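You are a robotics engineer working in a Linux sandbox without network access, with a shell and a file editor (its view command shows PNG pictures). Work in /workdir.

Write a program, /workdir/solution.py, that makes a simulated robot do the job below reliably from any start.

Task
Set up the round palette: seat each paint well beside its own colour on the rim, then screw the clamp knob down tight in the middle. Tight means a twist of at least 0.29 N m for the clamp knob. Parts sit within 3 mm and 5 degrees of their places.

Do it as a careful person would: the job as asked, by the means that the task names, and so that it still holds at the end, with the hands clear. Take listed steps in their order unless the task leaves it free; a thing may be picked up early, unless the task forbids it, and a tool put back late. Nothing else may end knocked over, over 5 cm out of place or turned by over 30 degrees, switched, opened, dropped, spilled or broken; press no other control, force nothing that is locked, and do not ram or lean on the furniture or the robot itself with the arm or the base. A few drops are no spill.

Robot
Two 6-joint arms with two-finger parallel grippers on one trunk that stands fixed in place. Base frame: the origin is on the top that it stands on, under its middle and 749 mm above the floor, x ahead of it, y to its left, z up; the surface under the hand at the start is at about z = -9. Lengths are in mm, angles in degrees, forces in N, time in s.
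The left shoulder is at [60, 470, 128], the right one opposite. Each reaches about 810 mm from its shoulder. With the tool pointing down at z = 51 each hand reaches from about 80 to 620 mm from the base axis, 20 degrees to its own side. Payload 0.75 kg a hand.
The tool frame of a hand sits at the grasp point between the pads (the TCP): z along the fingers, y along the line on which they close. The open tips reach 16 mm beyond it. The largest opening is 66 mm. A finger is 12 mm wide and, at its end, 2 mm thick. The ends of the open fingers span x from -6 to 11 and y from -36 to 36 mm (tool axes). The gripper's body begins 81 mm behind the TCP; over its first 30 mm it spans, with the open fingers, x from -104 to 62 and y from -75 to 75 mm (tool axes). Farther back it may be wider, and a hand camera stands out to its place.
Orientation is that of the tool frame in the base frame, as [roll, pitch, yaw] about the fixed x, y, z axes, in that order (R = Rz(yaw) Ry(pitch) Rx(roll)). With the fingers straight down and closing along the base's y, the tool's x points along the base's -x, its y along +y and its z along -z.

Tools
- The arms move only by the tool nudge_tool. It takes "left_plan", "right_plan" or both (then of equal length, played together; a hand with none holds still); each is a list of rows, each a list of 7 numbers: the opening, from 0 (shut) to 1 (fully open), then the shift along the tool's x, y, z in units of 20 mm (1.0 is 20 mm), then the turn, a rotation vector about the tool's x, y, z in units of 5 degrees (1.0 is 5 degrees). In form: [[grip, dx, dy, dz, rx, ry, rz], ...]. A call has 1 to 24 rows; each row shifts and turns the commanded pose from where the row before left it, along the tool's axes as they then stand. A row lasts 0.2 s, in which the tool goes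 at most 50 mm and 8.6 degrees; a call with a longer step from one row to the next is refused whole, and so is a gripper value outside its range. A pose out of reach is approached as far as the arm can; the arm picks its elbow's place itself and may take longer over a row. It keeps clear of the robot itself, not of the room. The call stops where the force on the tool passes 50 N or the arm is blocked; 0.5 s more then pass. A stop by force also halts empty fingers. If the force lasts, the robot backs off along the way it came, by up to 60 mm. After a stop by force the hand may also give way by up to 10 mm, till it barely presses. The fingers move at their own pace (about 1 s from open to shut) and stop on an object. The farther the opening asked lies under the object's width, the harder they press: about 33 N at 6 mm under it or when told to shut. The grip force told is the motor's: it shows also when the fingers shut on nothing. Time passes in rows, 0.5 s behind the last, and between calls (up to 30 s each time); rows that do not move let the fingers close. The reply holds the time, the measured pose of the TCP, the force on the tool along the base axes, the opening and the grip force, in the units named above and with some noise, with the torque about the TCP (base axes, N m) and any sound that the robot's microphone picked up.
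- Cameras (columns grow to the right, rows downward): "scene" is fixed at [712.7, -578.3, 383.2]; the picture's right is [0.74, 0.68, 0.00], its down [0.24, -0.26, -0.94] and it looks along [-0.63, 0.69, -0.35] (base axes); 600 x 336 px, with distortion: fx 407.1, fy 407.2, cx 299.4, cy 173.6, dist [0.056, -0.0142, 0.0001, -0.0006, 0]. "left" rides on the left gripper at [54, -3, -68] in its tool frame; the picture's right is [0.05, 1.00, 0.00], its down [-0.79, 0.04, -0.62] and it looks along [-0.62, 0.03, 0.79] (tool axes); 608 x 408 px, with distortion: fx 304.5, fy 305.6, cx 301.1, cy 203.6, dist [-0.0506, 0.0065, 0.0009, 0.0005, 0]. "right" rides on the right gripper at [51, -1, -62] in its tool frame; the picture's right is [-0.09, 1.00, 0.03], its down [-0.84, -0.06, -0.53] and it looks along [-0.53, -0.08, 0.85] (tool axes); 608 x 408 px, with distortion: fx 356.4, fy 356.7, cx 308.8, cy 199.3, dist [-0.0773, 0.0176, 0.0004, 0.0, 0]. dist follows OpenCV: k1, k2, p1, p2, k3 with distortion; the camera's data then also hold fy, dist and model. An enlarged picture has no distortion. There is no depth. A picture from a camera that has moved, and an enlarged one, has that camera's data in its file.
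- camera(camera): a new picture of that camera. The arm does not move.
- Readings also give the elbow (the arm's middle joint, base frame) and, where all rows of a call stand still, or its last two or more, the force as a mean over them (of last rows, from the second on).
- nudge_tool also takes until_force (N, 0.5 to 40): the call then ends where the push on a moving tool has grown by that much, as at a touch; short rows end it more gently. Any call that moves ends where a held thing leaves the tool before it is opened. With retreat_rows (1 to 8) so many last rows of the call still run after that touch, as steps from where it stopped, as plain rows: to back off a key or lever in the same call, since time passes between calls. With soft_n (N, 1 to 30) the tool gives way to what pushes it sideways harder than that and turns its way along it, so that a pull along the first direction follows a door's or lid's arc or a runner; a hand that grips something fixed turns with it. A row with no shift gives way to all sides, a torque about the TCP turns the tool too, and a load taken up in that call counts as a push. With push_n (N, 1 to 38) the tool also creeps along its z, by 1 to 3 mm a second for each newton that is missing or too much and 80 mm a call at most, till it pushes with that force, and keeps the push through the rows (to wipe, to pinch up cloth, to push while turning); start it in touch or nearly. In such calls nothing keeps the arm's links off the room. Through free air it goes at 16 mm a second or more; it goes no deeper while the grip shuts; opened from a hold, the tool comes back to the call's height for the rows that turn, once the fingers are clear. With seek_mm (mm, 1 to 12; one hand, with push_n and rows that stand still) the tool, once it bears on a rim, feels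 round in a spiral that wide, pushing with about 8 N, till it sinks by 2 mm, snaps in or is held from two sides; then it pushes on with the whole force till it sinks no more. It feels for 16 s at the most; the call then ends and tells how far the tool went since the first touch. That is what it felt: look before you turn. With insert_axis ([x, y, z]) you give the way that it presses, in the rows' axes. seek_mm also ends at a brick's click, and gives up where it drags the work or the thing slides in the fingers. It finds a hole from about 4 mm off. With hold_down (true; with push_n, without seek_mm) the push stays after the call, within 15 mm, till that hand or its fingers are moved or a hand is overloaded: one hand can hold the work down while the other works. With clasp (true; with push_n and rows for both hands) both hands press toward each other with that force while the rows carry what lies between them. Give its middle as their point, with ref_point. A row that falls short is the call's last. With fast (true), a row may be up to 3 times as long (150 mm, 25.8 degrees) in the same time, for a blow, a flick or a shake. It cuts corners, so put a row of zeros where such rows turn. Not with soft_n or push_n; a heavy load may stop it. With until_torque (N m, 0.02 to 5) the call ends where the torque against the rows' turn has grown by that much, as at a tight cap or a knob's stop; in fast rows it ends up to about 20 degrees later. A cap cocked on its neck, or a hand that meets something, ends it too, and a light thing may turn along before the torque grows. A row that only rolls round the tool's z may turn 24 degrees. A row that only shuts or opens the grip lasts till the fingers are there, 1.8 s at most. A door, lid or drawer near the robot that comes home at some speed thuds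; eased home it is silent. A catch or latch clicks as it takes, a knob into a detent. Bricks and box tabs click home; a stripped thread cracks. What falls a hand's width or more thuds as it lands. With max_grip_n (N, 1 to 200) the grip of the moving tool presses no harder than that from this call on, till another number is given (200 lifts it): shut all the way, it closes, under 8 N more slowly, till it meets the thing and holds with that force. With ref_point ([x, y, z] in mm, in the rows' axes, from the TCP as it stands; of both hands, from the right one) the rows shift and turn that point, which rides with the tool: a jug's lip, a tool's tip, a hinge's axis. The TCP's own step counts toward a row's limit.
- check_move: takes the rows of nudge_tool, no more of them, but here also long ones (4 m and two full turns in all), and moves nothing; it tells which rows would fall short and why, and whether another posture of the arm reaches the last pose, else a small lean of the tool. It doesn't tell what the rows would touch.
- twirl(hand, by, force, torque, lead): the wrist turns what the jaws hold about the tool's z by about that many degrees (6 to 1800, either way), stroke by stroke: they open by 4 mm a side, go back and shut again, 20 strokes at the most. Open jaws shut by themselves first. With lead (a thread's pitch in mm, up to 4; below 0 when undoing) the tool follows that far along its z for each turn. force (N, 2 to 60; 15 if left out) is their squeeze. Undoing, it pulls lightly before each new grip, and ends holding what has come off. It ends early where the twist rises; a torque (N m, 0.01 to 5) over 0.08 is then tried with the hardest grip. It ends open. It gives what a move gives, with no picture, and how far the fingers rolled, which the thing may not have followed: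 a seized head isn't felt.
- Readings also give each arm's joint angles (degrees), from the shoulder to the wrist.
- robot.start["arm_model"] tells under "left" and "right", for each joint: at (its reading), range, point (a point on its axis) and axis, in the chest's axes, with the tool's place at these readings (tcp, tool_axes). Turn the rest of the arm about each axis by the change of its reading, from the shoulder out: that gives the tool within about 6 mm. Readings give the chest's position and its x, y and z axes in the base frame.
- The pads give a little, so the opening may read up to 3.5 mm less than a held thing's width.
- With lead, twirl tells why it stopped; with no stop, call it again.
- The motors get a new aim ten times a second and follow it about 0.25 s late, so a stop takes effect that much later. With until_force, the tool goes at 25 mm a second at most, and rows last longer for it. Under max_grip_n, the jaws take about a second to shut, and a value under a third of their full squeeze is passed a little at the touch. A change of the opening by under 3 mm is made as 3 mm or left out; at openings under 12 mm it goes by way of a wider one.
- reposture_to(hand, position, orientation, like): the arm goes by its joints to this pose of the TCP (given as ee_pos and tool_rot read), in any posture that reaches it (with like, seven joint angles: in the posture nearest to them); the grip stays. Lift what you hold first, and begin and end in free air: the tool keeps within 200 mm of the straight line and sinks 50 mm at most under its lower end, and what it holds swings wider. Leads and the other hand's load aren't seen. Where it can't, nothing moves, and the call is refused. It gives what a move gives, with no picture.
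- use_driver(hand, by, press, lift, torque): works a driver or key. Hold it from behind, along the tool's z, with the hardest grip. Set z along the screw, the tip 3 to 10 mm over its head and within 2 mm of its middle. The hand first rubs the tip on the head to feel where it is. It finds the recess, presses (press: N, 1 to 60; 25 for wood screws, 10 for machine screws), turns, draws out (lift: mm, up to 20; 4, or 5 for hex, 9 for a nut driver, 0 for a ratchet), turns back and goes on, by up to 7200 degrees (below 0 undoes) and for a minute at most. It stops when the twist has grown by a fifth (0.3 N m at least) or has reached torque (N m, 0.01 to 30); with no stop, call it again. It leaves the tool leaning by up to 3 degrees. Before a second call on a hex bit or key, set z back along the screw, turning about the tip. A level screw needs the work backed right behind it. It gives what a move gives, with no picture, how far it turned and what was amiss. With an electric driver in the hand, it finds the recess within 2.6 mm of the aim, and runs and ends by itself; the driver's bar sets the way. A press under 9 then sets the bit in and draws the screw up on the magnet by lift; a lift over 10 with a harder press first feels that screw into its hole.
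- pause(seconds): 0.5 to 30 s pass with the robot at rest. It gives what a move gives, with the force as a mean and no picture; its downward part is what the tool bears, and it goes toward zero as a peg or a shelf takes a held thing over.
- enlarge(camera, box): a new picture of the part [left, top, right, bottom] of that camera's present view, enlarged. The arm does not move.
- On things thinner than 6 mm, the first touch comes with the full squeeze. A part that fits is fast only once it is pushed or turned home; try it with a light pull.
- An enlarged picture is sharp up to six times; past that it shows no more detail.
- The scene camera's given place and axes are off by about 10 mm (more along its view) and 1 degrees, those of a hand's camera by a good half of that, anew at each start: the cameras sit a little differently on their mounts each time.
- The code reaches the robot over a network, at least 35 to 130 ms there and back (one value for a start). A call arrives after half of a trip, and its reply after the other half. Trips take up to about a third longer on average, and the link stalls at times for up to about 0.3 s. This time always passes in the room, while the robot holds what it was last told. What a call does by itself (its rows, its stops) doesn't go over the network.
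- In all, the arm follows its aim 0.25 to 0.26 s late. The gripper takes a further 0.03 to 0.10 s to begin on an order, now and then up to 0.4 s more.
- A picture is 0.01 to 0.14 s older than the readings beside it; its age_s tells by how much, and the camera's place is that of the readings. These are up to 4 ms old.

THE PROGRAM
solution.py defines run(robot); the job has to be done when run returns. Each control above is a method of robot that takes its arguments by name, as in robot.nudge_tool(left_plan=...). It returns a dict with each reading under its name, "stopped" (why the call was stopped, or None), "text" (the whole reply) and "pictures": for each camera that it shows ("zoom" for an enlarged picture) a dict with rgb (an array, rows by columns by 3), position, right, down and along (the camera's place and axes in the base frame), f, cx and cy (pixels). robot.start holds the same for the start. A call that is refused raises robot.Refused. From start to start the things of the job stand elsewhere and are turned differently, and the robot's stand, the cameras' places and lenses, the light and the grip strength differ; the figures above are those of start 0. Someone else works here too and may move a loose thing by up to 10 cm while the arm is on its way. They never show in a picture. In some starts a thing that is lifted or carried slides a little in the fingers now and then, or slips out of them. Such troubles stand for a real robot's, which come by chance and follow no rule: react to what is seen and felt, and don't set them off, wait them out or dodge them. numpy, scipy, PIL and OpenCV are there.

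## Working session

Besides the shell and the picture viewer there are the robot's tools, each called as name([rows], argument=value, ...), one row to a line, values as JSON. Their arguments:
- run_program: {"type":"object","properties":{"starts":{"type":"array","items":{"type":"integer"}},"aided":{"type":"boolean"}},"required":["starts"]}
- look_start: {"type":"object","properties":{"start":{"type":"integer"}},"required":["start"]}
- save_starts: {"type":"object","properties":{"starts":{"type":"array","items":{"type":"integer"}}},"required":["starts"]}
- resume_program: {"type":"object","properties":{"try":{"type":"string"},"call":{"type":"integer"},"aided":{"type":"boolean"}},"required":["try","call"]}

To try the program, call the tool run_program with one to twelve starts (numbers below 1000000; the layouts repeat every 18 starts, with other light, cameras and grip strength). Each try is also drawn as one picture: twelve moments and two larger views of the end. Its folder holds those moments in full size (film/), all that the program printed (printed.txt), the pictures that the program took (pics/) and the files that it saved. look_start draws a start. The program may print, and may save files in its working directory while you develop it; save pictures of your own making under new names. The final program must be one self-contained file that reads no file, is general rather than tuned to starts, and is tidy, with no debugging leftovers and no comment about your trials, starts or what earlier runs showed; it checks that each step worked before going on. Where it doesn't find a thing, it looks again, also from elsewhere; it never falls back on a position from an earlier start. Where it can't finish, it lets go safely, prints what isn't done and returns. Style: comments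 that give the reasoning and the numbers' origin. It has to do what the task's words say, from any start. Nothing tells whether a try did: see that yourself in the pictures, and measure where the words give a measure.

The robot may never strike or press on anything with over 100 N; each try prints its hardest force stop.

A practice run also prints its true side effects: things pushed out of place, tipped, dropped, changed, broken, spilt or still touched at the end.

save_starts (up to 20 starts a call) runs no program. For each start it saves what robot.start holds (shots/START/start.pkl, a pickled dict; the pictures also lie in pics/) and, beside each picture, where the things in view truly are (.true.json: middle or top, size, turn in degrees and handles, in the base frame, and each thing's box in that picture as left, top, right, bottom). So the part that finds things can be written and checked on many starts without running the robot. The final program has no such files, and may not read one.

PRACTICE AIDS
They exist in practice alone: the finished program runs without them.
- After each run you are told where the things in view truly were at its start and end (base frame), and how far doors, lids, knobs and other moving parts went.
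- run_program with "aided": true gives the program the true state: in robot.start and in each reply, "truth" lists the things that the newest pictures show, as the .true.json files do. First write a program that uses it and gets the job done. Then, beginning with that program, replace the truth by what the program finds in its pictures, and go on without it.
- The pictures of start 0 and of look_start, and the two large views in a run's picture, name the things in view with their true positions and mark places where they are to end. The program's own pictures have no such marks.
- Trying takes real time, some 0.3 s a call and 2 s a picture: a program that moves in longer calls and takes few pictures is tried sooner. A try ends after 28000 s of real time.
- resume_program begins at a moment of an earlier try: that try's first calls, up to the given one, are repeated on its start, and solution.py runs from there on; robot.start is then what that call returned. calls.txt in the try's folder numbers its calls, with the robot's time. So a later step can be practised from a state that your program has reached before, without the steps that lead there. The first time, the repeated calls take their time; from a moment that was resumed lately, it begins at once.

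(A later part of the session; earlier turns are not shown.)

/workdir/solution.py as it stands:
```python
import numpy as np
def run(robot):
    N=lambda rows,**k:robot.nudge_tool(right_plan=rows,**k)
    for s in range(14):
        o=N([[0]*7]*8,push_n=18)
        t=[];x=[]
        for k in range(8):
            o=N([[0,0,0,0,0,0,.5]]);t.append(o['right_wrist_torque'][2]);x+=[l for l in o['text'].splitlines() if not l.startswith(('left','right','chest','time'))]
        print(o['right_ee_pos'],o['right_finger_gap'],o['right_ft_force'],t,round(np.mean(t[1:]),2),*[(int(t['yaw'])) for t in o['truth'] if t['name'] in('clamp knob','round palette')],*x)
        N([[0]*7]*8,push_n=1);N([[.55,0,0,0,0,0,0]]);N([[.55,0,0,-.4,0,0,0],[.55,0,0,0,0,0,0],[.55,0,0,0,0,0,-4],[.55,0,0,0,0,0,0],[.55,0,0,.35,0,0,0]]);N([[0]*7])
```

```bash
cd /workdir && cat build.py && wc -l src/*.py && cat src/a_head.py src/b_arm.py
```

```text
#!/usr/bin/env python3
"""./build.py -> lib.py ; ./build.py dev -> solution.py with #D lines ; ./build.py final -> stripped ; ./build.py exp_x -> dev + src/exp_x.py"""
import sys,glob
parts=sorted(glob.glob('/workdir/src/[a-z]_*.py'))
txt='\n\n'.join(open(p).read() for p in parts)
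open('/workdir/lib.py','w').write(txt)
for a in sys.argv[1:]:
    if a=='final': txt=''.join(l for l in txt.splitlines(True) if not l.rstrip().endswith('#D'))
    else: txt+='\n\n'+open(f'/workdir/src/{a}.py').read()
if len(sys.argv)>1: open('/workdir/solution.py','w').write(txt)
   80 src/a_head.py
  193 src/b_arm.py
  206 src/c_view.py
  104 src/d_shapes.py
   23 src/dev.py
  121 src/e_find.py
   60 src/exp_data.py
   22 src/exp_joint.py
   20 src/exp_step.py
   94 src/f_hand.py
  207 src/g_job.py
 1130 total
"""Set up the round palette: seat the six paint wells, then screw the clamp knob tight."""
import collections
import copy
import functools
import itertools

import cv2
import numpy as np
from scipy.optimize import least_squares, linear_sum_assignment
from scipy.signal import fftconvolve
from scipy.spatial.transform import Rotation

SIDES = ("left", "right")


class Trouble(Exception):
    """A step did not work; the message says what was seen or felt."""


# ------------------------------------------------------------------------------------------
# Poses: 4 x 4 matrices, lengths in mm, angles in degrees
# ------------------------------------------------------------------------------------------

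def pose(position=(0, 0, 0), turn=(0, 0, 0)):
    """The pose with this position and this rotation vector."""
    out = np.eye(4)
    out[:3, :3] = cv2.Rodrigues(np.radians(np.asarray(turn, float)))[0]
    out[:3, 3] = position
    return out


def shift(x=0.0, y=0.0, z=0.0):
    return pose((x, y, z))


def turn(x=0.0, y=0.0, z=0.0):
    return pose(turn=(x, y, z))


def inverse(frame):
    return np.linalg.inv(frame)


def turn_of(frame):
    return Rotation.from_matrix(frame[:3, :3]).as_rotvec(degrees=True)


def parts_of(frame):
    return np.r_[frame[:3, 3], turn_of(frame)]


def yaw_of(frame):
    return np.degrees(np.arctan2(frame[1, 0], frame[0, 0]))


def tilt_of(frame):
    return np.degrees(np.arccos(np.clip(frame[2, 2], -1, 1)))


def apply(frame, points):
    return np.asarray(points, float) @ frame[:3, :3].T + frame[:3, 3]


def wrap(angle):
    return (angle + 180) % 360 - 180


def length(vector):
    return np.linalg.norm(vector, axis=-1)


def polar(radius, angles, z=0.0):
    """Points at this radius and height, at these angles round the z axis."""
    a = np.radians(angles)
    return np.stack(np.broadcast_arrays(radius * np.cos(a), radius * np.sin(a), z), -1)


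def level(frame):
    """The same place and yaw, without the tilt."""
    return pose(frame[:3, 3], (0, 0, yaw_of(frame)))
# ------------------------------------------------------------------------------------------
# The arms
# ------------------------------------------------------------------------------------------

JOINTS = [0, 1, 3, 4, 5, 6]     # the third of the seven readings is a dummy
FULL_GAP = 66.0
# Friction lets each joint trail its command by about this many degrees, either way
# (half the motion that the joint readings lose when a joint reverses).
DEAD_BAND = np.array([0.27, 0.6, 0.42, 0.12, 0.12, 0.32])
GRIPPER = np.array(list(itertools.product((-104, 62), (-75, 75), (-81, -111))))     # its body's corners
# Walls may stand just past the table's far edge and just outside the arms' feet (|x|, |y|).
WORK_SPACE = np.array([655.0, 580.0])


class Chain:
    """Kinematics of one arm: a waist, two links in a plane, and a roll-pitch-roll wrist."""

    def __init__(self, model, chest):
        self.points = np.array(model["point"])[JOINTS] + chest
        self.axes = np.array(model["axis"])[JOINTS]
        self.limits = np.array(model["range"])[JOINTS]
        self.tool = pose(np.array(model["tcp"]) + chest, turn_of(np.array(model["tool_axes"]).T))
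        # Restate the model at zero readings, where the arm points straight up.
        links = self.links(-np.array(model["at"])[JOINTS])
        self.points = np.array([apply(f, p) for f, p in zip(links, self.points)])
        self.axes = np.round([f[:3, :3] @ a for f, a in zip(links, self.axes)])
        self.tool = links[-1] @ self.tool
        self.signs = self.axes.sum(1)
        self.shoulder = self.points[1]
        self.upper = self.points[2] - self.points[1]
        self.fore = self.points[4] - self.points[2]
        self.wrist = apply(inverse(self.tool), self.points[4])

    def links(self, angles):
        frames, frame = [], np.eye(4)
        for point, axis, angle in zip(self.points, self.axes, angles):
            joint = pose(turn=axis * angle)
            joint[:3, 3] = point - joint[:3, :3] @ point
            frame = frame @ joint
            frames.append(frame)
        return frames

    def forward(self, angles):
        return self.links(angles)[-1] @ self.tool

    def spare(self, tool):
        """How many mm the arm could still stretch at this pose of the tool."""
        return length(self.upper) + length(self.fore) - length(apply(tool, self.wrist) - self.shoulder)

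    def solve(self, tool):
        """The joint angles for this pose, elbow up; a pose too far off gives a straight arm."""
        to_wrist = apply(tool, self.wrist) - self.shoulder
        a, b, c = length(self.upper), length(self.fore), length(to_wrist)
        bend = np.arccos(np.clip((c * c - a * a - b * b) / (2 * a * b), -1, 1))
        slope = (np.arctan2(length(to_wrist[:2]), to_wrist[2])
                 - np.arctan2(b * np.sin(bend), a + b * np.cos(bend)))
        upper_rest, fore_rest = (np.arctan2(v[0], v[2]) for v in (self.upper, self.fore))
        waist, shoulder, elbow = np.degrees(
            [np.arctan2(to_wrist[1], to_wrist[0]), slope - upper_rest, bend + upper_rest - fore_rest])
        rest = turn(y=-shoulder - elbow) @ turn(z=-waist) @ tool @ inverse(self.tool)
        wrist = Rotation.from_matrix(rest[:3, :3]).as_euler("ZYZ", degrees=True)
        return np.r_[waist, shoulder, elbow, wrist] * self.signs


def pointing_down(position, heading, lean=0.0):
    """A tool pose with its camera on the side away from the heading, leaning about its y."""
    return pose(position) @ turn(z=heading) @ turn(y=180 + lean)


def blend(start, end, part):
    """The pose this part of the straight way from start to end."""
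    out = start @ pose(turn=part * turn_of(inverse(start) @ end))
    out[:3, 3] += part * (end[:3, 3] - start[:3, 3])
    return out


class Arm:
    """One arm. Its poses and angles are the readings, corrected by the joints' zero errors."""

    def __init__(self, robot, side):
        self.robot, self.side = robot, side
        self.outward = 1 if side == "left" else -1
        self.chain = Chain(robot.start["arm_model"][side], np.array(robot.start["chest position"]))
        self.offsets = np.zeros(6)      # true angle less reading, found by the camera
        self.slack = np.zeros(6)        # how far each joint's command leads its reading
        self.opening = FULL_GAP
        self.read(robot.start)

    @property
    def angles(self):
        return self.readings + self.offsets

    @property
    def tool(self):
        return self.chain.forward(self.angles)

    def read(self, reply):
        rotation = Rotation.from_euler("xyz", reply[self.side + "_tool_rot"], degrees=True)
        self.readings = self.chain.solve(pose(reply[self.side + "_ee_pos"], rotation.as_rotvec(degrees=True)))
        self.gap = reply[self.side + "_finger_gap"]
        self.force = np.array(reply[self.side + "_ft_force"])
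        self.reply = reply

    def bearing(self, point):
        offset = point - self.chain.shoulder
        return np.degrees(np.arctan2(offset[1], offset[0]))

    def station(self, radius, inward, z, twist=0.0, lean=0.0):
        """A pose this far from the shoulder, swung this many degrees from ahead to the middle."""
        bearing = -self.outward * inward
        return pointing_down(self.chain.shoulder * [1, 1, 0] + polar(radius, bearing, z),
                             bearing - self.outward * twist, lean)

    def reaches(self, tool, margin=1.0):
        """Whether the pose is in reach and inside the work space, with a margin for corrections."""
        angles = self.chain.solve(tool)
        elbow = apply(self.chain.links(angles)[1], self.chain.shoulder + self.chain.upper * [0, 0, 1])
        body = np.r_[apply(tool, GRIPPER), [elbow]]
        room = np.minimum(angles - self.offsets - self.chain.limits[:, 0],
                          self.chain.limits[:, 1] - angles + self.offsets)
        return bool(self.chain.spare(tool) > 2 + 8 * margin and angles[4] > 15 and room.min() > 1 + 4 * margin
                    and np.all(np.abs(body[:, :2]) < WORK_SPACE - 8 * margin))

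    def plan(self, start, aims):
        """The rows that lead from one set of joint angles through the others."""
        poses = [self.chain.forward(angles - self.offsets) for angles in [start] + aims]
        steps = [inverse(a) @ b for a, b in zip(poses, poses[1:])]
        return {self.side + "_plan": [[self.opening / FULL_GAP, *(s[:3, 3] / 20).tolist(), *(turn_of(s) / 5).tolist()]
                                      for s in steps]}

    def allows(self, poses):
        """Whether the robot finds this way in reach and clear of itself."""
        some = poses[::-(1 + len(poses) // 24)][::-1]
        reply = self.robot.check_move(**self.plan(self.angles + self.slack, [self.chain.solve(p) for p in some]))
        return "every row is in reach" in reply["text"]

    def follow(self, poses, **options):
        """Go through the poses, leading each joint by its dead band. Tells why it stopped."""
        for first in range(0, len(poses), 24):
            before, slack, last, aims = self.angles, self.slack, self.angles, []
            for target in poses[first:first + 24]:
                angles = self.chain.solve(target)
                moves = np.abs(angles - last) > 0.04        # less is noise of the readings
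                slack = np.where(moves, np.sign(angles - last) * DEAD_BAND, slack)
                last = np.where(moves, angles, last)
                aims.append(last + slack)
            self.read(self.robot.nudge_tool(**self.plan(before + self.slack, aims), **options))
            MOVES.append((self.side, before, self.slack, slack, last, self.angles, len(aims), self.force, self.opening))  #D
            # A joint that has just moved sits at the end of its dead band.
            moved = np.abs(self.angles - before) > 0.12
            self.slack = np.where(moved, slack, np.clip(aims[-1] - self.angles, -DEAD_BAND, DEAD_BAND))
            if self.reply["stopped"]:
                self.slack = np.zeros(6)
                return self.reply["stopped"]
        return None

    def straight(self, start, end, step=30.0):
        count = int(np.ceil(max(length(end[:3, 3] - start[:3, 3]) / step,
                                length(turn_of(inverse(start) @ end)) / 5.5, 1)))
        return [blend(start, end, (k + 1) / count) for k in range(count)]

    def swing(self, start, end, step=30.0):
        """Poses on an arc round the waist; the wrist rolls the way that its range allows."""
        def describe(tool):
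            offset = tool[:3, 3] - self.chain.shoulder
            bearing = np.degrees(np.arctan2(offset[1], offset[0]))
            axis = turn(z=-bearing)[:3, :3] @ tool[:3, 2]
            lean = np.cross([0, 0, -1], axis)
            lean *= np.degrees(np.arccos(min(1.0, -axis[2]))) / (length(lean) + 1e-9)
            roll = yaw_of(pose(turn=-lean) @ turn(z=-bearing) @ tool @ turn(y=180))
            joint = -self.chain.signs[5] * self.chain.solve(tool)[5]
            return np.r_[length(offset[:2]), bearing, offset[2], lean, joint + wrap(roll - joint)]

        def build(v):
            return (pose(self.chain.shoulder + polar(*v[:3])) @ turn(z=v[1]) @ pose(turn=v[3:6])
                    @ turn(z=v[6]) @ turn(y=180))

        a, b = describe(start), describe(end)
        fine = [build(a + (b - a) * part) for part in np.linspace(0, 1, 9)]
        steps = [inverse(p) @ q for p, q in zip(fine, fine[1:])]
        count = int(np.ceil(8 * max(max(length(s[:3, 3]) / step, length(turn_of(s)) / 6.5) for s in steps)))
        return [build(a + (b - a) * (k + 1) / count) for k in range(count)]

    def settle(self, target, within=0.7, tries=3):
        for _ in range(tries):
            error = inverse(self.tool) @ target
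            if length(error[:3, 3]) < within and length(turn_of(error)) < within:
                break
            self.follow(self.straight(self.tool, target, 4.0))

    def grip(self, opening, **options):
        self.opening = opening
        self.read(self.robot.nudge_tool(**self.plan(self.angles, [self.angles]), **options))
```

```bash
cd /workdir && cat src/c_view.py src/d_shapes.py
```

```text
# ------------------------------------------------------------------------------------------
# Pictures, and fitting a shape's edges to them
# ------------------------------------------------------------------------------------------

# Layers of a picture: greatest channel, least channel, their difference, and saturation.
BRIGHT, WHITE, VIVID, PURE = range(4)


class Edges:
    """Sample points on a shape's edges, in its own frame.

    The layer falls off in the direction `across`. With a width, the point lies in the middle of
    a strip that wide, and the layer falls off on both sides.
    """

    FIELDS = ("points", "along", "across", "layer", "width")

    def __init__(self, points, along, across, layer, width=0.0):
        self.points = np.asarray(points, float)
        self.along = np.broadcast_to(along, self.points.shape)
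        self.across = np.broadcast_to(across, self.points.shape)
        self.layer = np.broadcast_to(layer, len(self.points))
        self.width = np.broadcast_to(width, len(self.points))

    def __add__(self, other):
        return Edges(*(np.concatenate([getattr(self, f), getattr(other, f)]) for f in self.FIELDS))

    def __getitem__(self, which):
        return Edges(*(getattr(self, f)[which] for f in self.FIELDS))

    def moved(self, frame):
        rotation = frame[:3, :3].T
        return Edges(apply(frame, self.points), self.along @ rotation, self.across @ rotation, self.layer, self.width)

    def beside(self, distance, layer, sign=1, z=0.0):
        """Plain edges that run this far across from these."""
        return Edges(self.points + distance * self.across + [0, 0, z], self.along, sign * self.across, layer)

    @staticmethod
    def circle(radius, z, angles, layer, outward=1):
        return Edges(polar(radius, angles, z), polar(1, angles + 90), polar(outward, angles), layer)

    @staticmethod
    def line(start, end, count, layer, width=0.0, across=None):
        start, end = np.asarray(start, float), np.asarray(end, float)
        along = (end - start) / length(end - start)
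        points = start + np.outer((np.arange(count) + 0.5) / count, end - start)
        return Edges(points, along, np.cross(along, [0, 0, 1]) if across is None else across, layer, width)


class View:
    """A hand camera's picture, with the camera's pose and a mask of what is not hidden."""

    def __init__(self, picture, frame):
        self.frame = frame
        self.index = picture.get("index", -1)  #D
        self.focal = np.array([picture["f"], picture.get("fy", picture["f"])])
        self.middle = np.array([picture["cx"], picture["cy"]])
        self.distortion = picture.get("dist", np.zeros(5))
        self.rgb = cv2.GaussianBlur(picture["rgb"].astype(np.float32), (0, 0), 0.7)
        most, least = self.rgb.max(2), self.rgb.min(2)
        # Dividing by the surroundings makes a contrast the same in light and shade; the offsets
        # keep the grain in dark parts from counting.
        light, pale = (cv2.GaussianBlur(layer, (0, 0), 14) for layer in (most, least))
        self.layers = np.dstack([most / (light + 20), least / (pale + 40), (most - least) / (light + 20),
                                 (most - least) / (most + 12)])
        self.clear = np.ones(most.shape, np.uint8)

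    def project(self, points):
        p = apply(inverse(self.frame), points)
        xy = p[..., :2] / np.maximum(p[..., 2:], 1.0)
        x, y = xy[..., 0], xy[..., 1]
        k1, k2, p1, p2, k3 = self.distortion
        r2 = np.minimum(x * x + y * y, 2.5)     # the lens model holds within the picture only
        radial = 1 + r2 * (k1 + r2 * (k2 + r2 * k3))
        bent = np.stack([x * radial + 2 * p1 * x * y + p2 * (r2 + 2 * x * x),
                         y * radial + 2 * p2 * x * y + p1 * (r2 + 2 * y * y)], -1)
        return np.clip(bent * self.focal + self.middle, -5000, 5000)

    def sample(self, image, points):
        """The image's values where an array of points (rows x columns x 3) shows; 0 outside."""
        return cv2.remap(image, self.project(points).astype(np.float32), None, cv2.INTER_LINEAR)

    def without(self, *bodies, margin=3):
        """A copy of this view in which whatever lies behind these convex bodies counts as hidden."""
        other = copy.copy(self)
        other.clear = self.clear.copy()
        for corners in bodies:
            hull = cv2.convexHull(np.round(self.project(corners)).astype(np.int32))
            cv2.fillConvexPoly(other.clear, hull, 0)
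            cv2.polylines(other.clear, [hull], True, 0, 2 * margin)
        return other

    def eye(self, frame):
        return apply(inverse(frame), self.frame[:3, 3])

    def pixel_size(self, point):
        return length(np.asarray(point) - self.frame[:3, 3]) / self.focal[0]

    def contrast(self, edges, frame, offsets, blur):
        """Each edge's contrast at these offsets across it, and whether that spot can be seen."""
        half = edges.width[:, None] / 2
        rows = np.arange(len(half))

        def spots(more):
            return apply(frame, edges.points[:, None] + edges.across[:, None] * (offsets + more)[..., None])

        def value(more):
            return self.sample(self.layers, spots(more))[rows, :, edges.layer]

        inner = np.where(half > 0, np.maximum(half - blur, 0), -blur)
        fall, rise = value(inner) - value(half + blur), value(-inner) - value(-half - blur)
        strip = np.sqrt(np.maximum(fall, 0) * np.maximum(rise, 0))
        clear = self.clear.astype(np.float32)
        seen = np.minimum(self.sample(clear, spots(half + blur)), self.sample(clear, spots(-half - blur))) > 0.99
        return np.where(half > 0, strip, fall) * seen, seen

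    def match(self, edges, frame, reach):
        """Seek each edge within reach (mm). Gives those found, their pixels, and how many showed."""
        pixel = self.pixel_size(apply(frame, edges.points.mean(0)))
        reach = max(reach, 2.5 * pixel)
        steps = int(min(reach / (0.5 * pixel), 24))
        offsets = np.linspace(-reach, reach, 2 * steps + 1)
        contrast, seen = self.contrast(edges, frame, offsets, max(1.2 * pixel, reach / steps))
        inside = contrast[:, 1:-1]
        peaks = (inside >= contrast[:, :-2]) & (inside > contrast[:, 2:]) & seen[:, :-2] & seen[:, 2:]
        best = 1 + np.argmax(peaks * inside * (1 - 0.6 * (offsets[1:-1] / reach) ** 2), axis=1)
        rows = np.arange(len(best))
        before, top, after = (contrast[rows, best + k] for k in (-1, 0, 1))
        found = peaks[rows, best - 1] & (top > 0.045) & seen[:, steps]      # grain stays under 0.045
        exact = offsets[best] + reach / steps * (after - before) / np.maximum(4 * top - 2 * before - 2 * after, 1e-6)
        pixels = self.project(apply(frame, edges.points + edges.across * exact[:, None]))
        return edges[found], pixels[found], int(seen[:, steps].sum())

    def misses(self, edges, frame, pixels):
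        """How many pixels the edges lie beside where they were found."""
        at = self.project(apply(frame, edges.points))
        along = self.project(apply(frame, edges.points + edges.along)) - at
        off = pixels - at
        return (along[:, 0] * off[:, 1] - along[:, 1] * off[:, 0]) / (length(along) + 1e-9)

    def fit(self, edges, guess, spread, reaches=(6, 4, 2.5, 1.5, 1.2), begin=None):
        """The pose near the guess at which the edges lie on the picture's.

        `spread` is how far off the guess may be: shifts and turns along its own x, y and z.
        """
        spread = np.asarray(spread, float)
        change = np.zeros(6) if begin is None else parts_of(inverse(guess) @ begin) / spread

        def placed(v):
            return guess @ pose((v * spread)[:3], (v * spread)[3:])

        for reach in reaches:
            found, pixels, shown = self.match(edges, placed(change), reach)
            if len(pixels) < 8:
                return Fit(guess, 0.0, shown / len(edges.points))
            pixel = self.pixel_size(apply(placed(change), found.points.mean(0)))
            for tolerance in np.maximum(np.array([0.5, 0.25, 0.2]) * reach / pixel, 0.7):
                miss = self.misses(found, placed(change), pixels)
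                slope = np.stack([self.misses(found, placed(change + 0.01 * e), pixels) - miss
                                  for e in np.eye(6)], 1) / 0.01
                weighted = slope.T / (1 + (miss / tolerance) ** 2)
                change -= np.linalg.solve(weighted @ slope + np.eye(6), weighted @ miss + change)
        close = np.abs(self.misses(found, placed(change), pixels)) < max(1.0, 0.6 / pixel)
        return Fit(placed(change), close.sum() / max(shown, 1), shown / len(edges.points))

    def search(self, edges, around, half, yaws, count=1, step=1.5):
        """The best few level poses of a flat shape within half (mm) of a point, by trying all."""
        rim = int(length(edges.points[:, :2]).max() / step) + 2
        inner = int(half / step)
        grid = plan_grid(around, inner + rim, step)
        plan = cv2.GaussianBlur(self.sample(self.layers, grid)[..., edges.layer[0]], (0, 0), 0.6)
        clear = cv2.erode(self.sample(self.clear, grid), np.ones((7, 7), np.uint8))
        size = 2 * inner + 1

        @functools.cache
        def strength(direction):
            down, right = polar(2.0, direction)[:2]
            fall, rise = (plan - cv2.warpAffine(plan, np.array([[1, 0, k * right], [0, 1, k * down]]), None)
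                          for k in (-1, 1))
            # The cap makes a whole faint outline count for more than a few strong edges.
            edge = np.clip(np.minimum(fall, rise) if edges.width[0] else fall - rise, 0, 0.2) / 0.2
            return cv2.GaussianBlur(cv2.dilate(edge * clear, np.ones((3, 3), np.uint8)), (0, 0), 0.8)

        scores = np.zeros((len(yaws), size, size), np.float32)
        for score, yaw in zip(scores, yaws):
            corners = np.round(apply(turn(z=yaw), edges.points)[:, :2] / step).astype(int) + rim
            directions = np.degrees(np.arctan2(edges.across[:, 1], edges.across[:, 0])) + yaw
            for (i, j), direction in zip(corners, np.round(directions / 20) % 18 * 20):
                score += strength(direction)[i:i + size, j:j + size]
        best, found = scores.max(0) / len(edges.points), []
        while len(found) < count and best.max() > 0.25:
            i, j = np.unravel_index(best.argmax(), best.shape)
            found.append(pose(grid[i + rim, j + rim], (0, 0, yaws[scores[:, i, j].argmax()])))
            cv2.circle(best, (int(j), int(i)), int(6 / step), 0, -1)
        return found


def plan_grid(around, half, step):
    """A level grid of points, half steps to each side; rows run along x, columns along y."""
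    ticks = np.arange(-half, half + 1) * step
    return np.stack(np.meshgrid(ticks, ticks, [0.0], indexing="ij"), -1)[:, :, 0] + around


# support: the part of the edges in sight that were found; shown: the part that was in sight
Fit = collections.namedtuple("Fit", "frame support shown")
# ------------------------------------------------------------------------------------------
# Shapes. The numbers are proportions measured in close pictures, for a palette 190 mm across;
# the kit's real size is measured anew and multiplies them all.
# ------------------------------------------------------------------------------------------

# A finger's outline from the hand camera, in the tool's frame with the jaws shut: down its near
# outer ridge, along the end of its tip, and up its far inner ridge.
FINGER = np.array([[13.4, 13.9, -11.8], [8.5, 0, 16.2], [-1.9, -0.1, 16.2], [-13.5, 3.1, -15.8]])
FINGERTIP = np.array([3.3, 0.0, 16.2])      # the middle of the tip's end


def finger_edges(gap):
    edges = []
    for side in (-1, 1):
        ridge, near, far, back = (FINGER + [0, gap / 2, 0]) * [1, side, 1]
        edges += [Edges.line(ridge, near, 24, BRIGHT, across=[-1, 0, 0])[:-1],
                  Edges.line(near, far, 10, BRIGHT, across=[0, side, 0])[1:],
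                  Edges.line(far, back, 24, BRIGHT, across=[0, side, 0])]
    return sum(edges[1:], edges[0])


def finger_bodies(gap):
    """Convex pieces that together cover the fingers as the hand camera sees them."""
    blade = np.r_[FINGER, [[15.5, 21, -26], [-22, 5, -40], [-22, 5, -55], [15, 25, -55]]]
    root = np.array([[14.5, 15, -22], [14.5, 29, -22], [19, 30, -35], [19, 30, -55], [-10, 15, -55]])
    return [(body + [0, gap / 2, 0]) * [1, side, 1] for side in (-1, 1) for body in (blade, root)]


class Kit:
    """The shapes of the palette, a well and the knob, at a given size.

    The palette's frame is at its middle, level with the rim, with a pocket along x. A well's is in
    the middle of its top, x towards the curved wall. The knob's is in the middle of its underside.
    """

    def __init__(self, size=1.0):
        s = self.size = size
        self.radius, self.rim_height, self.pocket_depth = 95 * s, 24.7 * s, 8.7 * s
        self.stud_top = 23.4 * s
        self.well_height, self.wall, self.paint_depth = 22.2 * s, 3.2 * s, 9 * s
        self.seat_radius = 43.6 * s
        self.flange_radius, self.flange_height = 26 * s, 7 * s
        self.head_radius, self.knob_height = 15 * s, 23.1 * s

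        # The printed ring is bright against the grey dish, and vivid against its white margin.
        angles = np.arange(2.0, 360, 4)
        painted = angles[np.abs((angles + 30) % 60 - 30) < 23]
        self.ring = (Edges.circle(70.7 * s, 0, angles, BRIGHT, -1) + Edges.circle(93.25 * s, 0, angles[::2], BRIGHT)
                     + Edges.circle(71.65 * s, 0, painted, VIVID, -1) + Edges.circle(92.6 * s, 0, painted, VIVID))
        ribs = [Edges.line(polar(22 * s, a, -1.2 * s), polar(66 * s, a, -1.2 * s), 10, BRIGHT, 2 * s)
                for a in range(30, 360, 60)]
        gaps = [Edges.line(polar(73 * s, a + k * 4.7), polar(91 * s, a + k * 4.7), 3, VIVID, across=polar(k, a - 90))
                for a in range(30, 360, 60) for k in (-1, 1)]
        self.palette = sum(ribs + gaps, self.ring + Edges.circle(11.6 * s, 9 * s, angles[::5], BRIGHT))

        # The middle line of a well's wall, whose top is whiter than anything beside it.
        half = np.array([[-23.27, -7.73, 0], [15.93, -30.23, 0], [21.54, -15.5, 0]])
        self.corners = np.r_[half, [[23.27, 0, 0]], half[::-1] * [1, -1, 1]] * s
        strips = []
        for a, b in zip(self.corners, np.roll(self.corners, -1, 0)):
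            inset = 2 * (b - a) / length(b - a)
            strips.append(Edges.line(a + inset, b - inset, int(length(b - a) / s / 2.5) - 1, WHITE, self.wall))
        self.well_strip = sum(strips[1:], strips[0])
        self.well_body = np.r_[self.corners * 1.08, self.corners * 1.08 - [0, 0, self.well_height]]

    def seat(self, pocket):
        """A seated well's pose in the palette's frame."""
        return turn(z=60 * pocket) @ shift(self.seat_radius, 0, self.well_height - self.pocket_depth)

    def shows_in_well(self, points, eye, margin):
        """Which of these points inside a well its walls do not hide from the eye."""
        at_top = points + (eye - points) * points[:, 2:] / (points[:, 2:] - eye[2])
        beyond = np.einsum("pkd,kd->pk", at_top[:, None] - self.well_strip.points, self.well_strip.across)
        return np.all(beyond < -self.wall / 2 - margin, axis=1)

    def paint(self, eye):
        """The paint's outline from this point of the well's frame: the near walls cut it off."""
        strip = self.well_strip
        near = np.sum((eye - strip.points) * strip.across, 1) > -self.wall / 2
        level_line = strip[~near].beside(-self.wall / 2, PURE, z=-self.paint_depth)
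        return strip[near].beside(-self.wall / 2 - 0.15, PURE) + level_line[self.shows_in_well(level_line.points, eye, 0)]

    def well(self, eye):
        """The paint's outline and the walls' tops, less the near outer edges, which are white on white."""
        strip = self.well_strip
        far = np.sum((eye - strip.points) * strip.across, 1) < 0
        return self.paint(eye) + strip.beside(-self.wall / 2, WHITE, -1) + strip[far].beside(self.wall / 2, WHITE)

    def knob(self, eye):
        """The knob's dark outline as seen from this point of its own frame."""
        angles = np.arange(0.0, 360, 5)
        low, high = 0.5, self.knob_height - 1.2 * self.size     # both edges are chamfered
        parts = []
        for radius, near_z, far_z in ((self.flange_radius, low, 2.5), (self.head_radius, high, high)):
            near = polar(1, angles) @ eye > radius
            parts.append(Edges.circle(radius, np.where(near, near_z, far_z), angles, BRIGHT, -1))
        flange, head = parts

        def radius_at(points, z):       # how far from the axis the line of sight passes at height z
            return length((eye + (points - eye) * ((z - eye[2]) / (points[:, 2] - eye[2]))[:, None])[:, :2])

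        return (flange[np.minimum(radius_at(flange.points, high), radius_at(flange.points, high / 2))
                       > self.head_radius + 1]
                + head[radius_at(head.points, 2.5) > self.flange_radius + 1])
```

```bash
cd /workdir && cat src/e_find.py src/f_hand.py
```

```text
# ------------------------------------------------------------------------------------------
# Finding the things in a picture
# ------------------------------------------------------------------------------------------

# The paints in the order of the colour wheel, with their hues in degrees.
PAINTS = ("scarlet", "gamboge", "lemon yellow", "phthalo blue", "ultramarine", "permanent rose")
HUES = np.array([6, 41, 56, 213, 239, 346])


def chroma(rgb):
    """Colour as a complex number: its angle is the hue and its size the saturation."""
    return rgb @ np.exp(2j * np.pi * np.arange(3) / 3) / (rgb.max(-1) + 1e-6)


def tint(colours, whites):
    """The chroma of these pixels, judged against white ones beside them; 0 if too few show."""
    if len(colours) < 5 or len(whites) < 3:
        return 0j
    return chroma(np.median(colours, 0) / (np.median(whites, 0) + 1))


def hue_errors(colour):
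    """How many degrees this chroma's hue lies from each of the paints'."""
    return np.abs(wrap(np.degrees(np.angle(colour)) - HUES))


def colours_at(view, points):
    points = points.reshape(1, -1, 3)
    return view.sample(view.rgb, points)[view.sample(view.clear, points) > 0] if points.size else []


def rim_tints(view, kit, palette):
    """The chroma of the rim beside each of the six pockets."""
    def patch(angles):
        return colours_at(view, apply(palette, polar(np.array([[77], [82], [87]]) * kit.size, angles)))

    whites = patch(np.arange(30, 360, 60))
    return np.array([tint(patch(60 * k + np.arange(-18, 19, 4)), whites) for k in range(6)])


def well_tint(view, kit, well):
    """The chroma of a well's paint."""
    points = plan_grid([0, 0, -kit.paint_depth], 10, 3).reshape(-1, 3)
    shown = kit.shows_in_well(points, view.eye(well), 2) & kit.shows_in_well(points, np.array([0, 0, 1e6]), 2)
    return tint(colours_at(view, apply(well, points[shown])), colours_at(view, apply(well, kit.well_strip.points)))


def find_palette(view, kit, around, half):
    """The palette within half (mm) of a point, with any one of its pockets along x, or None."""
    step = 3.0
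    rim = int(kit.radius / step)
    grid = plan_grid(around, int(half / step) + rim, step)
    colour = chroma(view.sample(view.rgb, grid) + 20) * view.sample(view.clear, grid)
    # The rim is a colour wheel: nothing else has a hue that goes once round along a ring.
    place = plan_grid(0, rim, step) @ [1, 1j, 0]
    ring = np.exp(1j * np.angle(place)) * (np.abs(np.abs(place) - 82 * kit.size) < 12)
    score = np.maximum(*(np.abs(fftconvolve(colour, kernel, "same")) for kernel in (ring, ring.conj())))
    guess = pose(grid[np.unravel_index(score.argmax(), score.shape)])
    guess = view.fit(kit.ring, guess, (15, 15, 20, 3, 3, 0.1), (18, 12, 8, 5, 3)).frame
    # The white gaps between the colours lie beside the ribs.
    circle = apply(guess, polar(np.array([[78], [82], [86]]) * kit.size, np.arange(360)))
    vivid = np.where(view.sample(view.clear, circle), view.sample(view.layers, circle)[..., VIVID], np.nan).mean(0)
    dip = np.minimum(np.roll(vivid, 8), np.roll(vivid, -8)) - (np.roll(vivid, 2) + np.roll(vivid, -2)) / 2
    gap = np.nan_to_num(dip).reshape(6, 60).sum(0).argmax()
    found = view.fit(kit.palette, guess @ turn(z=gap - 30), (10, 10, 20, 3, 3, 3), (4, 2.5, 1.5, 1.2))
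    paints = {hue_errors(c).argmin() for c in rim_tints(view, kit, found.frame) if abs(c) > 0.3}
    return found if found.support > 0.45 and len(paints) >= 3 else None


def fit_well(view, kit, guess, spread, pivot=np.eye(4)):
    """First the paint alone, which cannot slip to a wrong edge; then the walls as well.

    The spread counts along the axes of the pivot, a pose in the well's frame.
    """
    back = inverse(pivot)
    rough = view.fit(kit.paint(view.eye(guess)).moved(back), guess @ pivot, spread, (7, 4, 2.5)).frame
    fine = view.fit(kit.well(view.eye(rough @ back)).moved(back), guess @ pivot, spread, (1.8, 1.3, 1.0), rough)
    return fine._replace(frame=fine.frame @ back)


def find_wells(view, kit, around, half):
    """The upright wells within half (mm) of a point, each as a fit and the chroma of its paint."""
    def paint_in(well):
        colour = well_tint(view, kit, well)
        return colour if abs(colour) > 0.3 and hue_errors(colour).min() < 16 else None

    wells = []
    for guess in view.search(kit.well_strip[::2], around, half, np.arange(0, 360, 8), 3 + int(half / 25)):
        if paint_in(guess):
            found = fit_well(view, kit, guess, (8, 8, 6, 1.5, 1.5, 6))
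            if found.support > 0.62 and found.shown > 0.55 and paint_in(found.frame):
                wells.append((found, paint_in(found.frame)))
    return distinct(wells)


def distinct(wells):
    """Of several sightings of one well, the best. Two wells' middles are 40 mm apart or more."""
    kept = []
    for found, colour in sorted(wells, key=lambda w: -w[0].support * w[0].shown):
        if all(length(found.frame[:2, 3] - other.frame[:2, 3]) > 32 for other, _ in kept):
            kept.append((found, colour))
    return kept


def fit_knob(view, kit, guess, spread, reaches=(6, 4, 2.5, 1.5, 1.2)):
    return view.fit(kit.knob(view.eye(guess)), guess, spread, reaches)


def find_knob(view, kit, around, half):
    """The knob within half (mm) of a point, or None: a dark disc with no colour of its own."""
    disc = Edges.circle(kit.flange_radius, 0, np.arange(0, 360, 10), BRIGHT, -1)
    fits = []
    for guess in view.search(disc, around, half, [0], 4 + int(half / 25)):
        found = fit_knob(view, kit, guess, (6, 6, 4, 0.7, 0.7, 0.1))
        inside, outside = (colours_at(view, apply(found.frame, polar(kit.flange_radius * np.c_[radii], range(0, 360, 15))))
                           for radii in ([0.2, 0.5, 0.8], [1.3, 1.6]))
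        if found.support > 0.55 and found.shown > 0.6 and len(inside) and len(outside):
            darkness = np.percentile(inside.max(1), 80) / np.median(outside.max(1))
            if darkness < 1 and np.median(np.abs(chroma(inside + 20))) < 0.25:
                fits.append(found)
    return max(fits, key=lambda f: f.support * f.shown, default=None)
# ------------------------------------------------------------------------------------------
# A hand with its camera
# ------------------------------------------------------------------------------------------

Shot = collections.namedtuple("Shot", "hand picture readings gap")


def camera_pose(picture):
    axes = np.array([picture["right"], picture["down"], picture["along"]]).T
    return pose(picture["position"], turn_of(axes))


class Hand(Arm):
    def __init__(self, robot, side):
        super().__init__(robot, side)
        self.given_mount = self.mount = inverse(self.tool) @ camera_pose(robot.start["pictures"][side])
        self.cruise = 150.0     # the least height at which the tool travels; lowered once the table is known

    def shoot(self):
        picture = self.robot.camera(camera=self.side)["pictures"][self.side]
        # The arm creeps a little after a move; the camera's given place tells where it is by now.
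        self.readings = self.chain.solve(camera_pose(picture) @ inverse(self.given_mount))
        picture["index"] = len(SHOTS); SHOTS.append(dict(side=self.side, readings=self.readings, gap=self.gap, tool=self.tool, mount=self.mount, png=cv2.imencode(".png", picture["rgb"])[1], pic={k: v for k, v in picture.items() if k != "rgb"}))  #D
        return Shot(self, picture, self.readings, self.gap)

    def view(self, shot):
        tool = self.chain.forward(shot.readings + self.offsets)
        return View(shot.picture, tool @ self.mount).without(*(apply(tool, b) for b in finger_bodies(shot.gap)))

    def look(self):
        return self.view(self.shoot())

    def find_mount(self):
        """Measure where the camera really sits, from how it sees the fingers."""
        view = View(self.shoot().picture, self.given_mount)
        found = view.fit(finger_edges(self.gap), np.eye(4), (6, 6, 6, 0.3, 0.3, 0.3), (20, 14, 8, 4, 2, 1))
        self.mount = inverse(found.frame) @ self.given_mount
        note("mount", self.side, found.frame, found.support)  #D
        return found.support > 0.85

    def route(self, target):
        """A way to the target that passes over everything on the table, or None."""
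        start = self.tool
        first, last = (shift(z=max(0, self.cruise - p[2, 3])) @ p for p in (start, target))
        for stops in ([first, last], [first, self.station(300, 45, max(first[2, 3], last[2, 3])), last]):
            poses = (self.straight(start, first) + sum(map(self.swing, stops, stops[1:]), [])
                     + self.straight(last, target, 20))
            if self.allows(poses):
                return poses
        return None

    def travel(self, target):
        poses = self.route(target)
        stopped = self.follow(poses) if poses else "no clear way"
        if stopped:
            raise Trouble(f"the {self.side} arm did not get to {target[:3, 3].round()}: {stopped}")

    def move(self, target, step=10.0):
        stopped = self.follow(self.straight(self.tool, target, step))
        if stopped:
            raise Trouble(f"the {self.side} arm was stopped: {stopped}")

    def park(self):
        """Out of the other arm's way, on this arm's own side."""
        home = self.station(260, 10, 250)
        if length(self.tool[:3, 3] - home[:3, 3]) > 30:
            self.travel(home)


def calibrate(hands, sightings):
    """Find the joints' zero errors and the kit's size from fits of a 190 mm palette to several shots.

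    With the right values, every shot shows the palette level and in one place. Gives its pose, its
    size, and the scatter that is left as a multiple of the fits' own.
    """
    def seen(shot, in_camera, v):
        scaled = pose(in_camera[:3, 3] * v[12], turn_of(in_camera))
        offsets = v[:12].reshape(2, 6)[hands.index(shot.hand)]
        return shot.hand.chain.forward(shot.readings + offsets) @ shot.hand.mount @ scaled

    def errors(v):
        out = [v[:12] / np.tile([1, 0.6, 0.6, 2.7, 1.3, 2.4], 2)]      # the wrist's zeros are the least sure
        for shot, in_camera in sightings:
            error = inverse(pose(v[13:16], (0, 0, v[16]))) @ seen(shot, in_camera, v)
            error = error @ turn(z=-60 * round(yaw_of(error) / 60))     # the pockets are all alike
            out.append(parts_of(error) / [0.5, 0.5, length(in_camera[:3, 3]) / 200, 0.35, 0.35, 0.35])
        return np.concatenate(out)

    start = np.r_[np.zeros(12), 1.0]
    first = seen(*sightings[0], start)
    best = least_squares(errors, np.r_[start, first[:3, 3], yaw_of(first)], x_scale="jac")
    for hand, offsets in zip(hands, best.x[:12].reshape(2, 6)):
        hand.offsets = offsets
    return pose(best.x[13:16], (0, 0, best.x[16])), best.x[12], np.std(best.fun[12:])
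```

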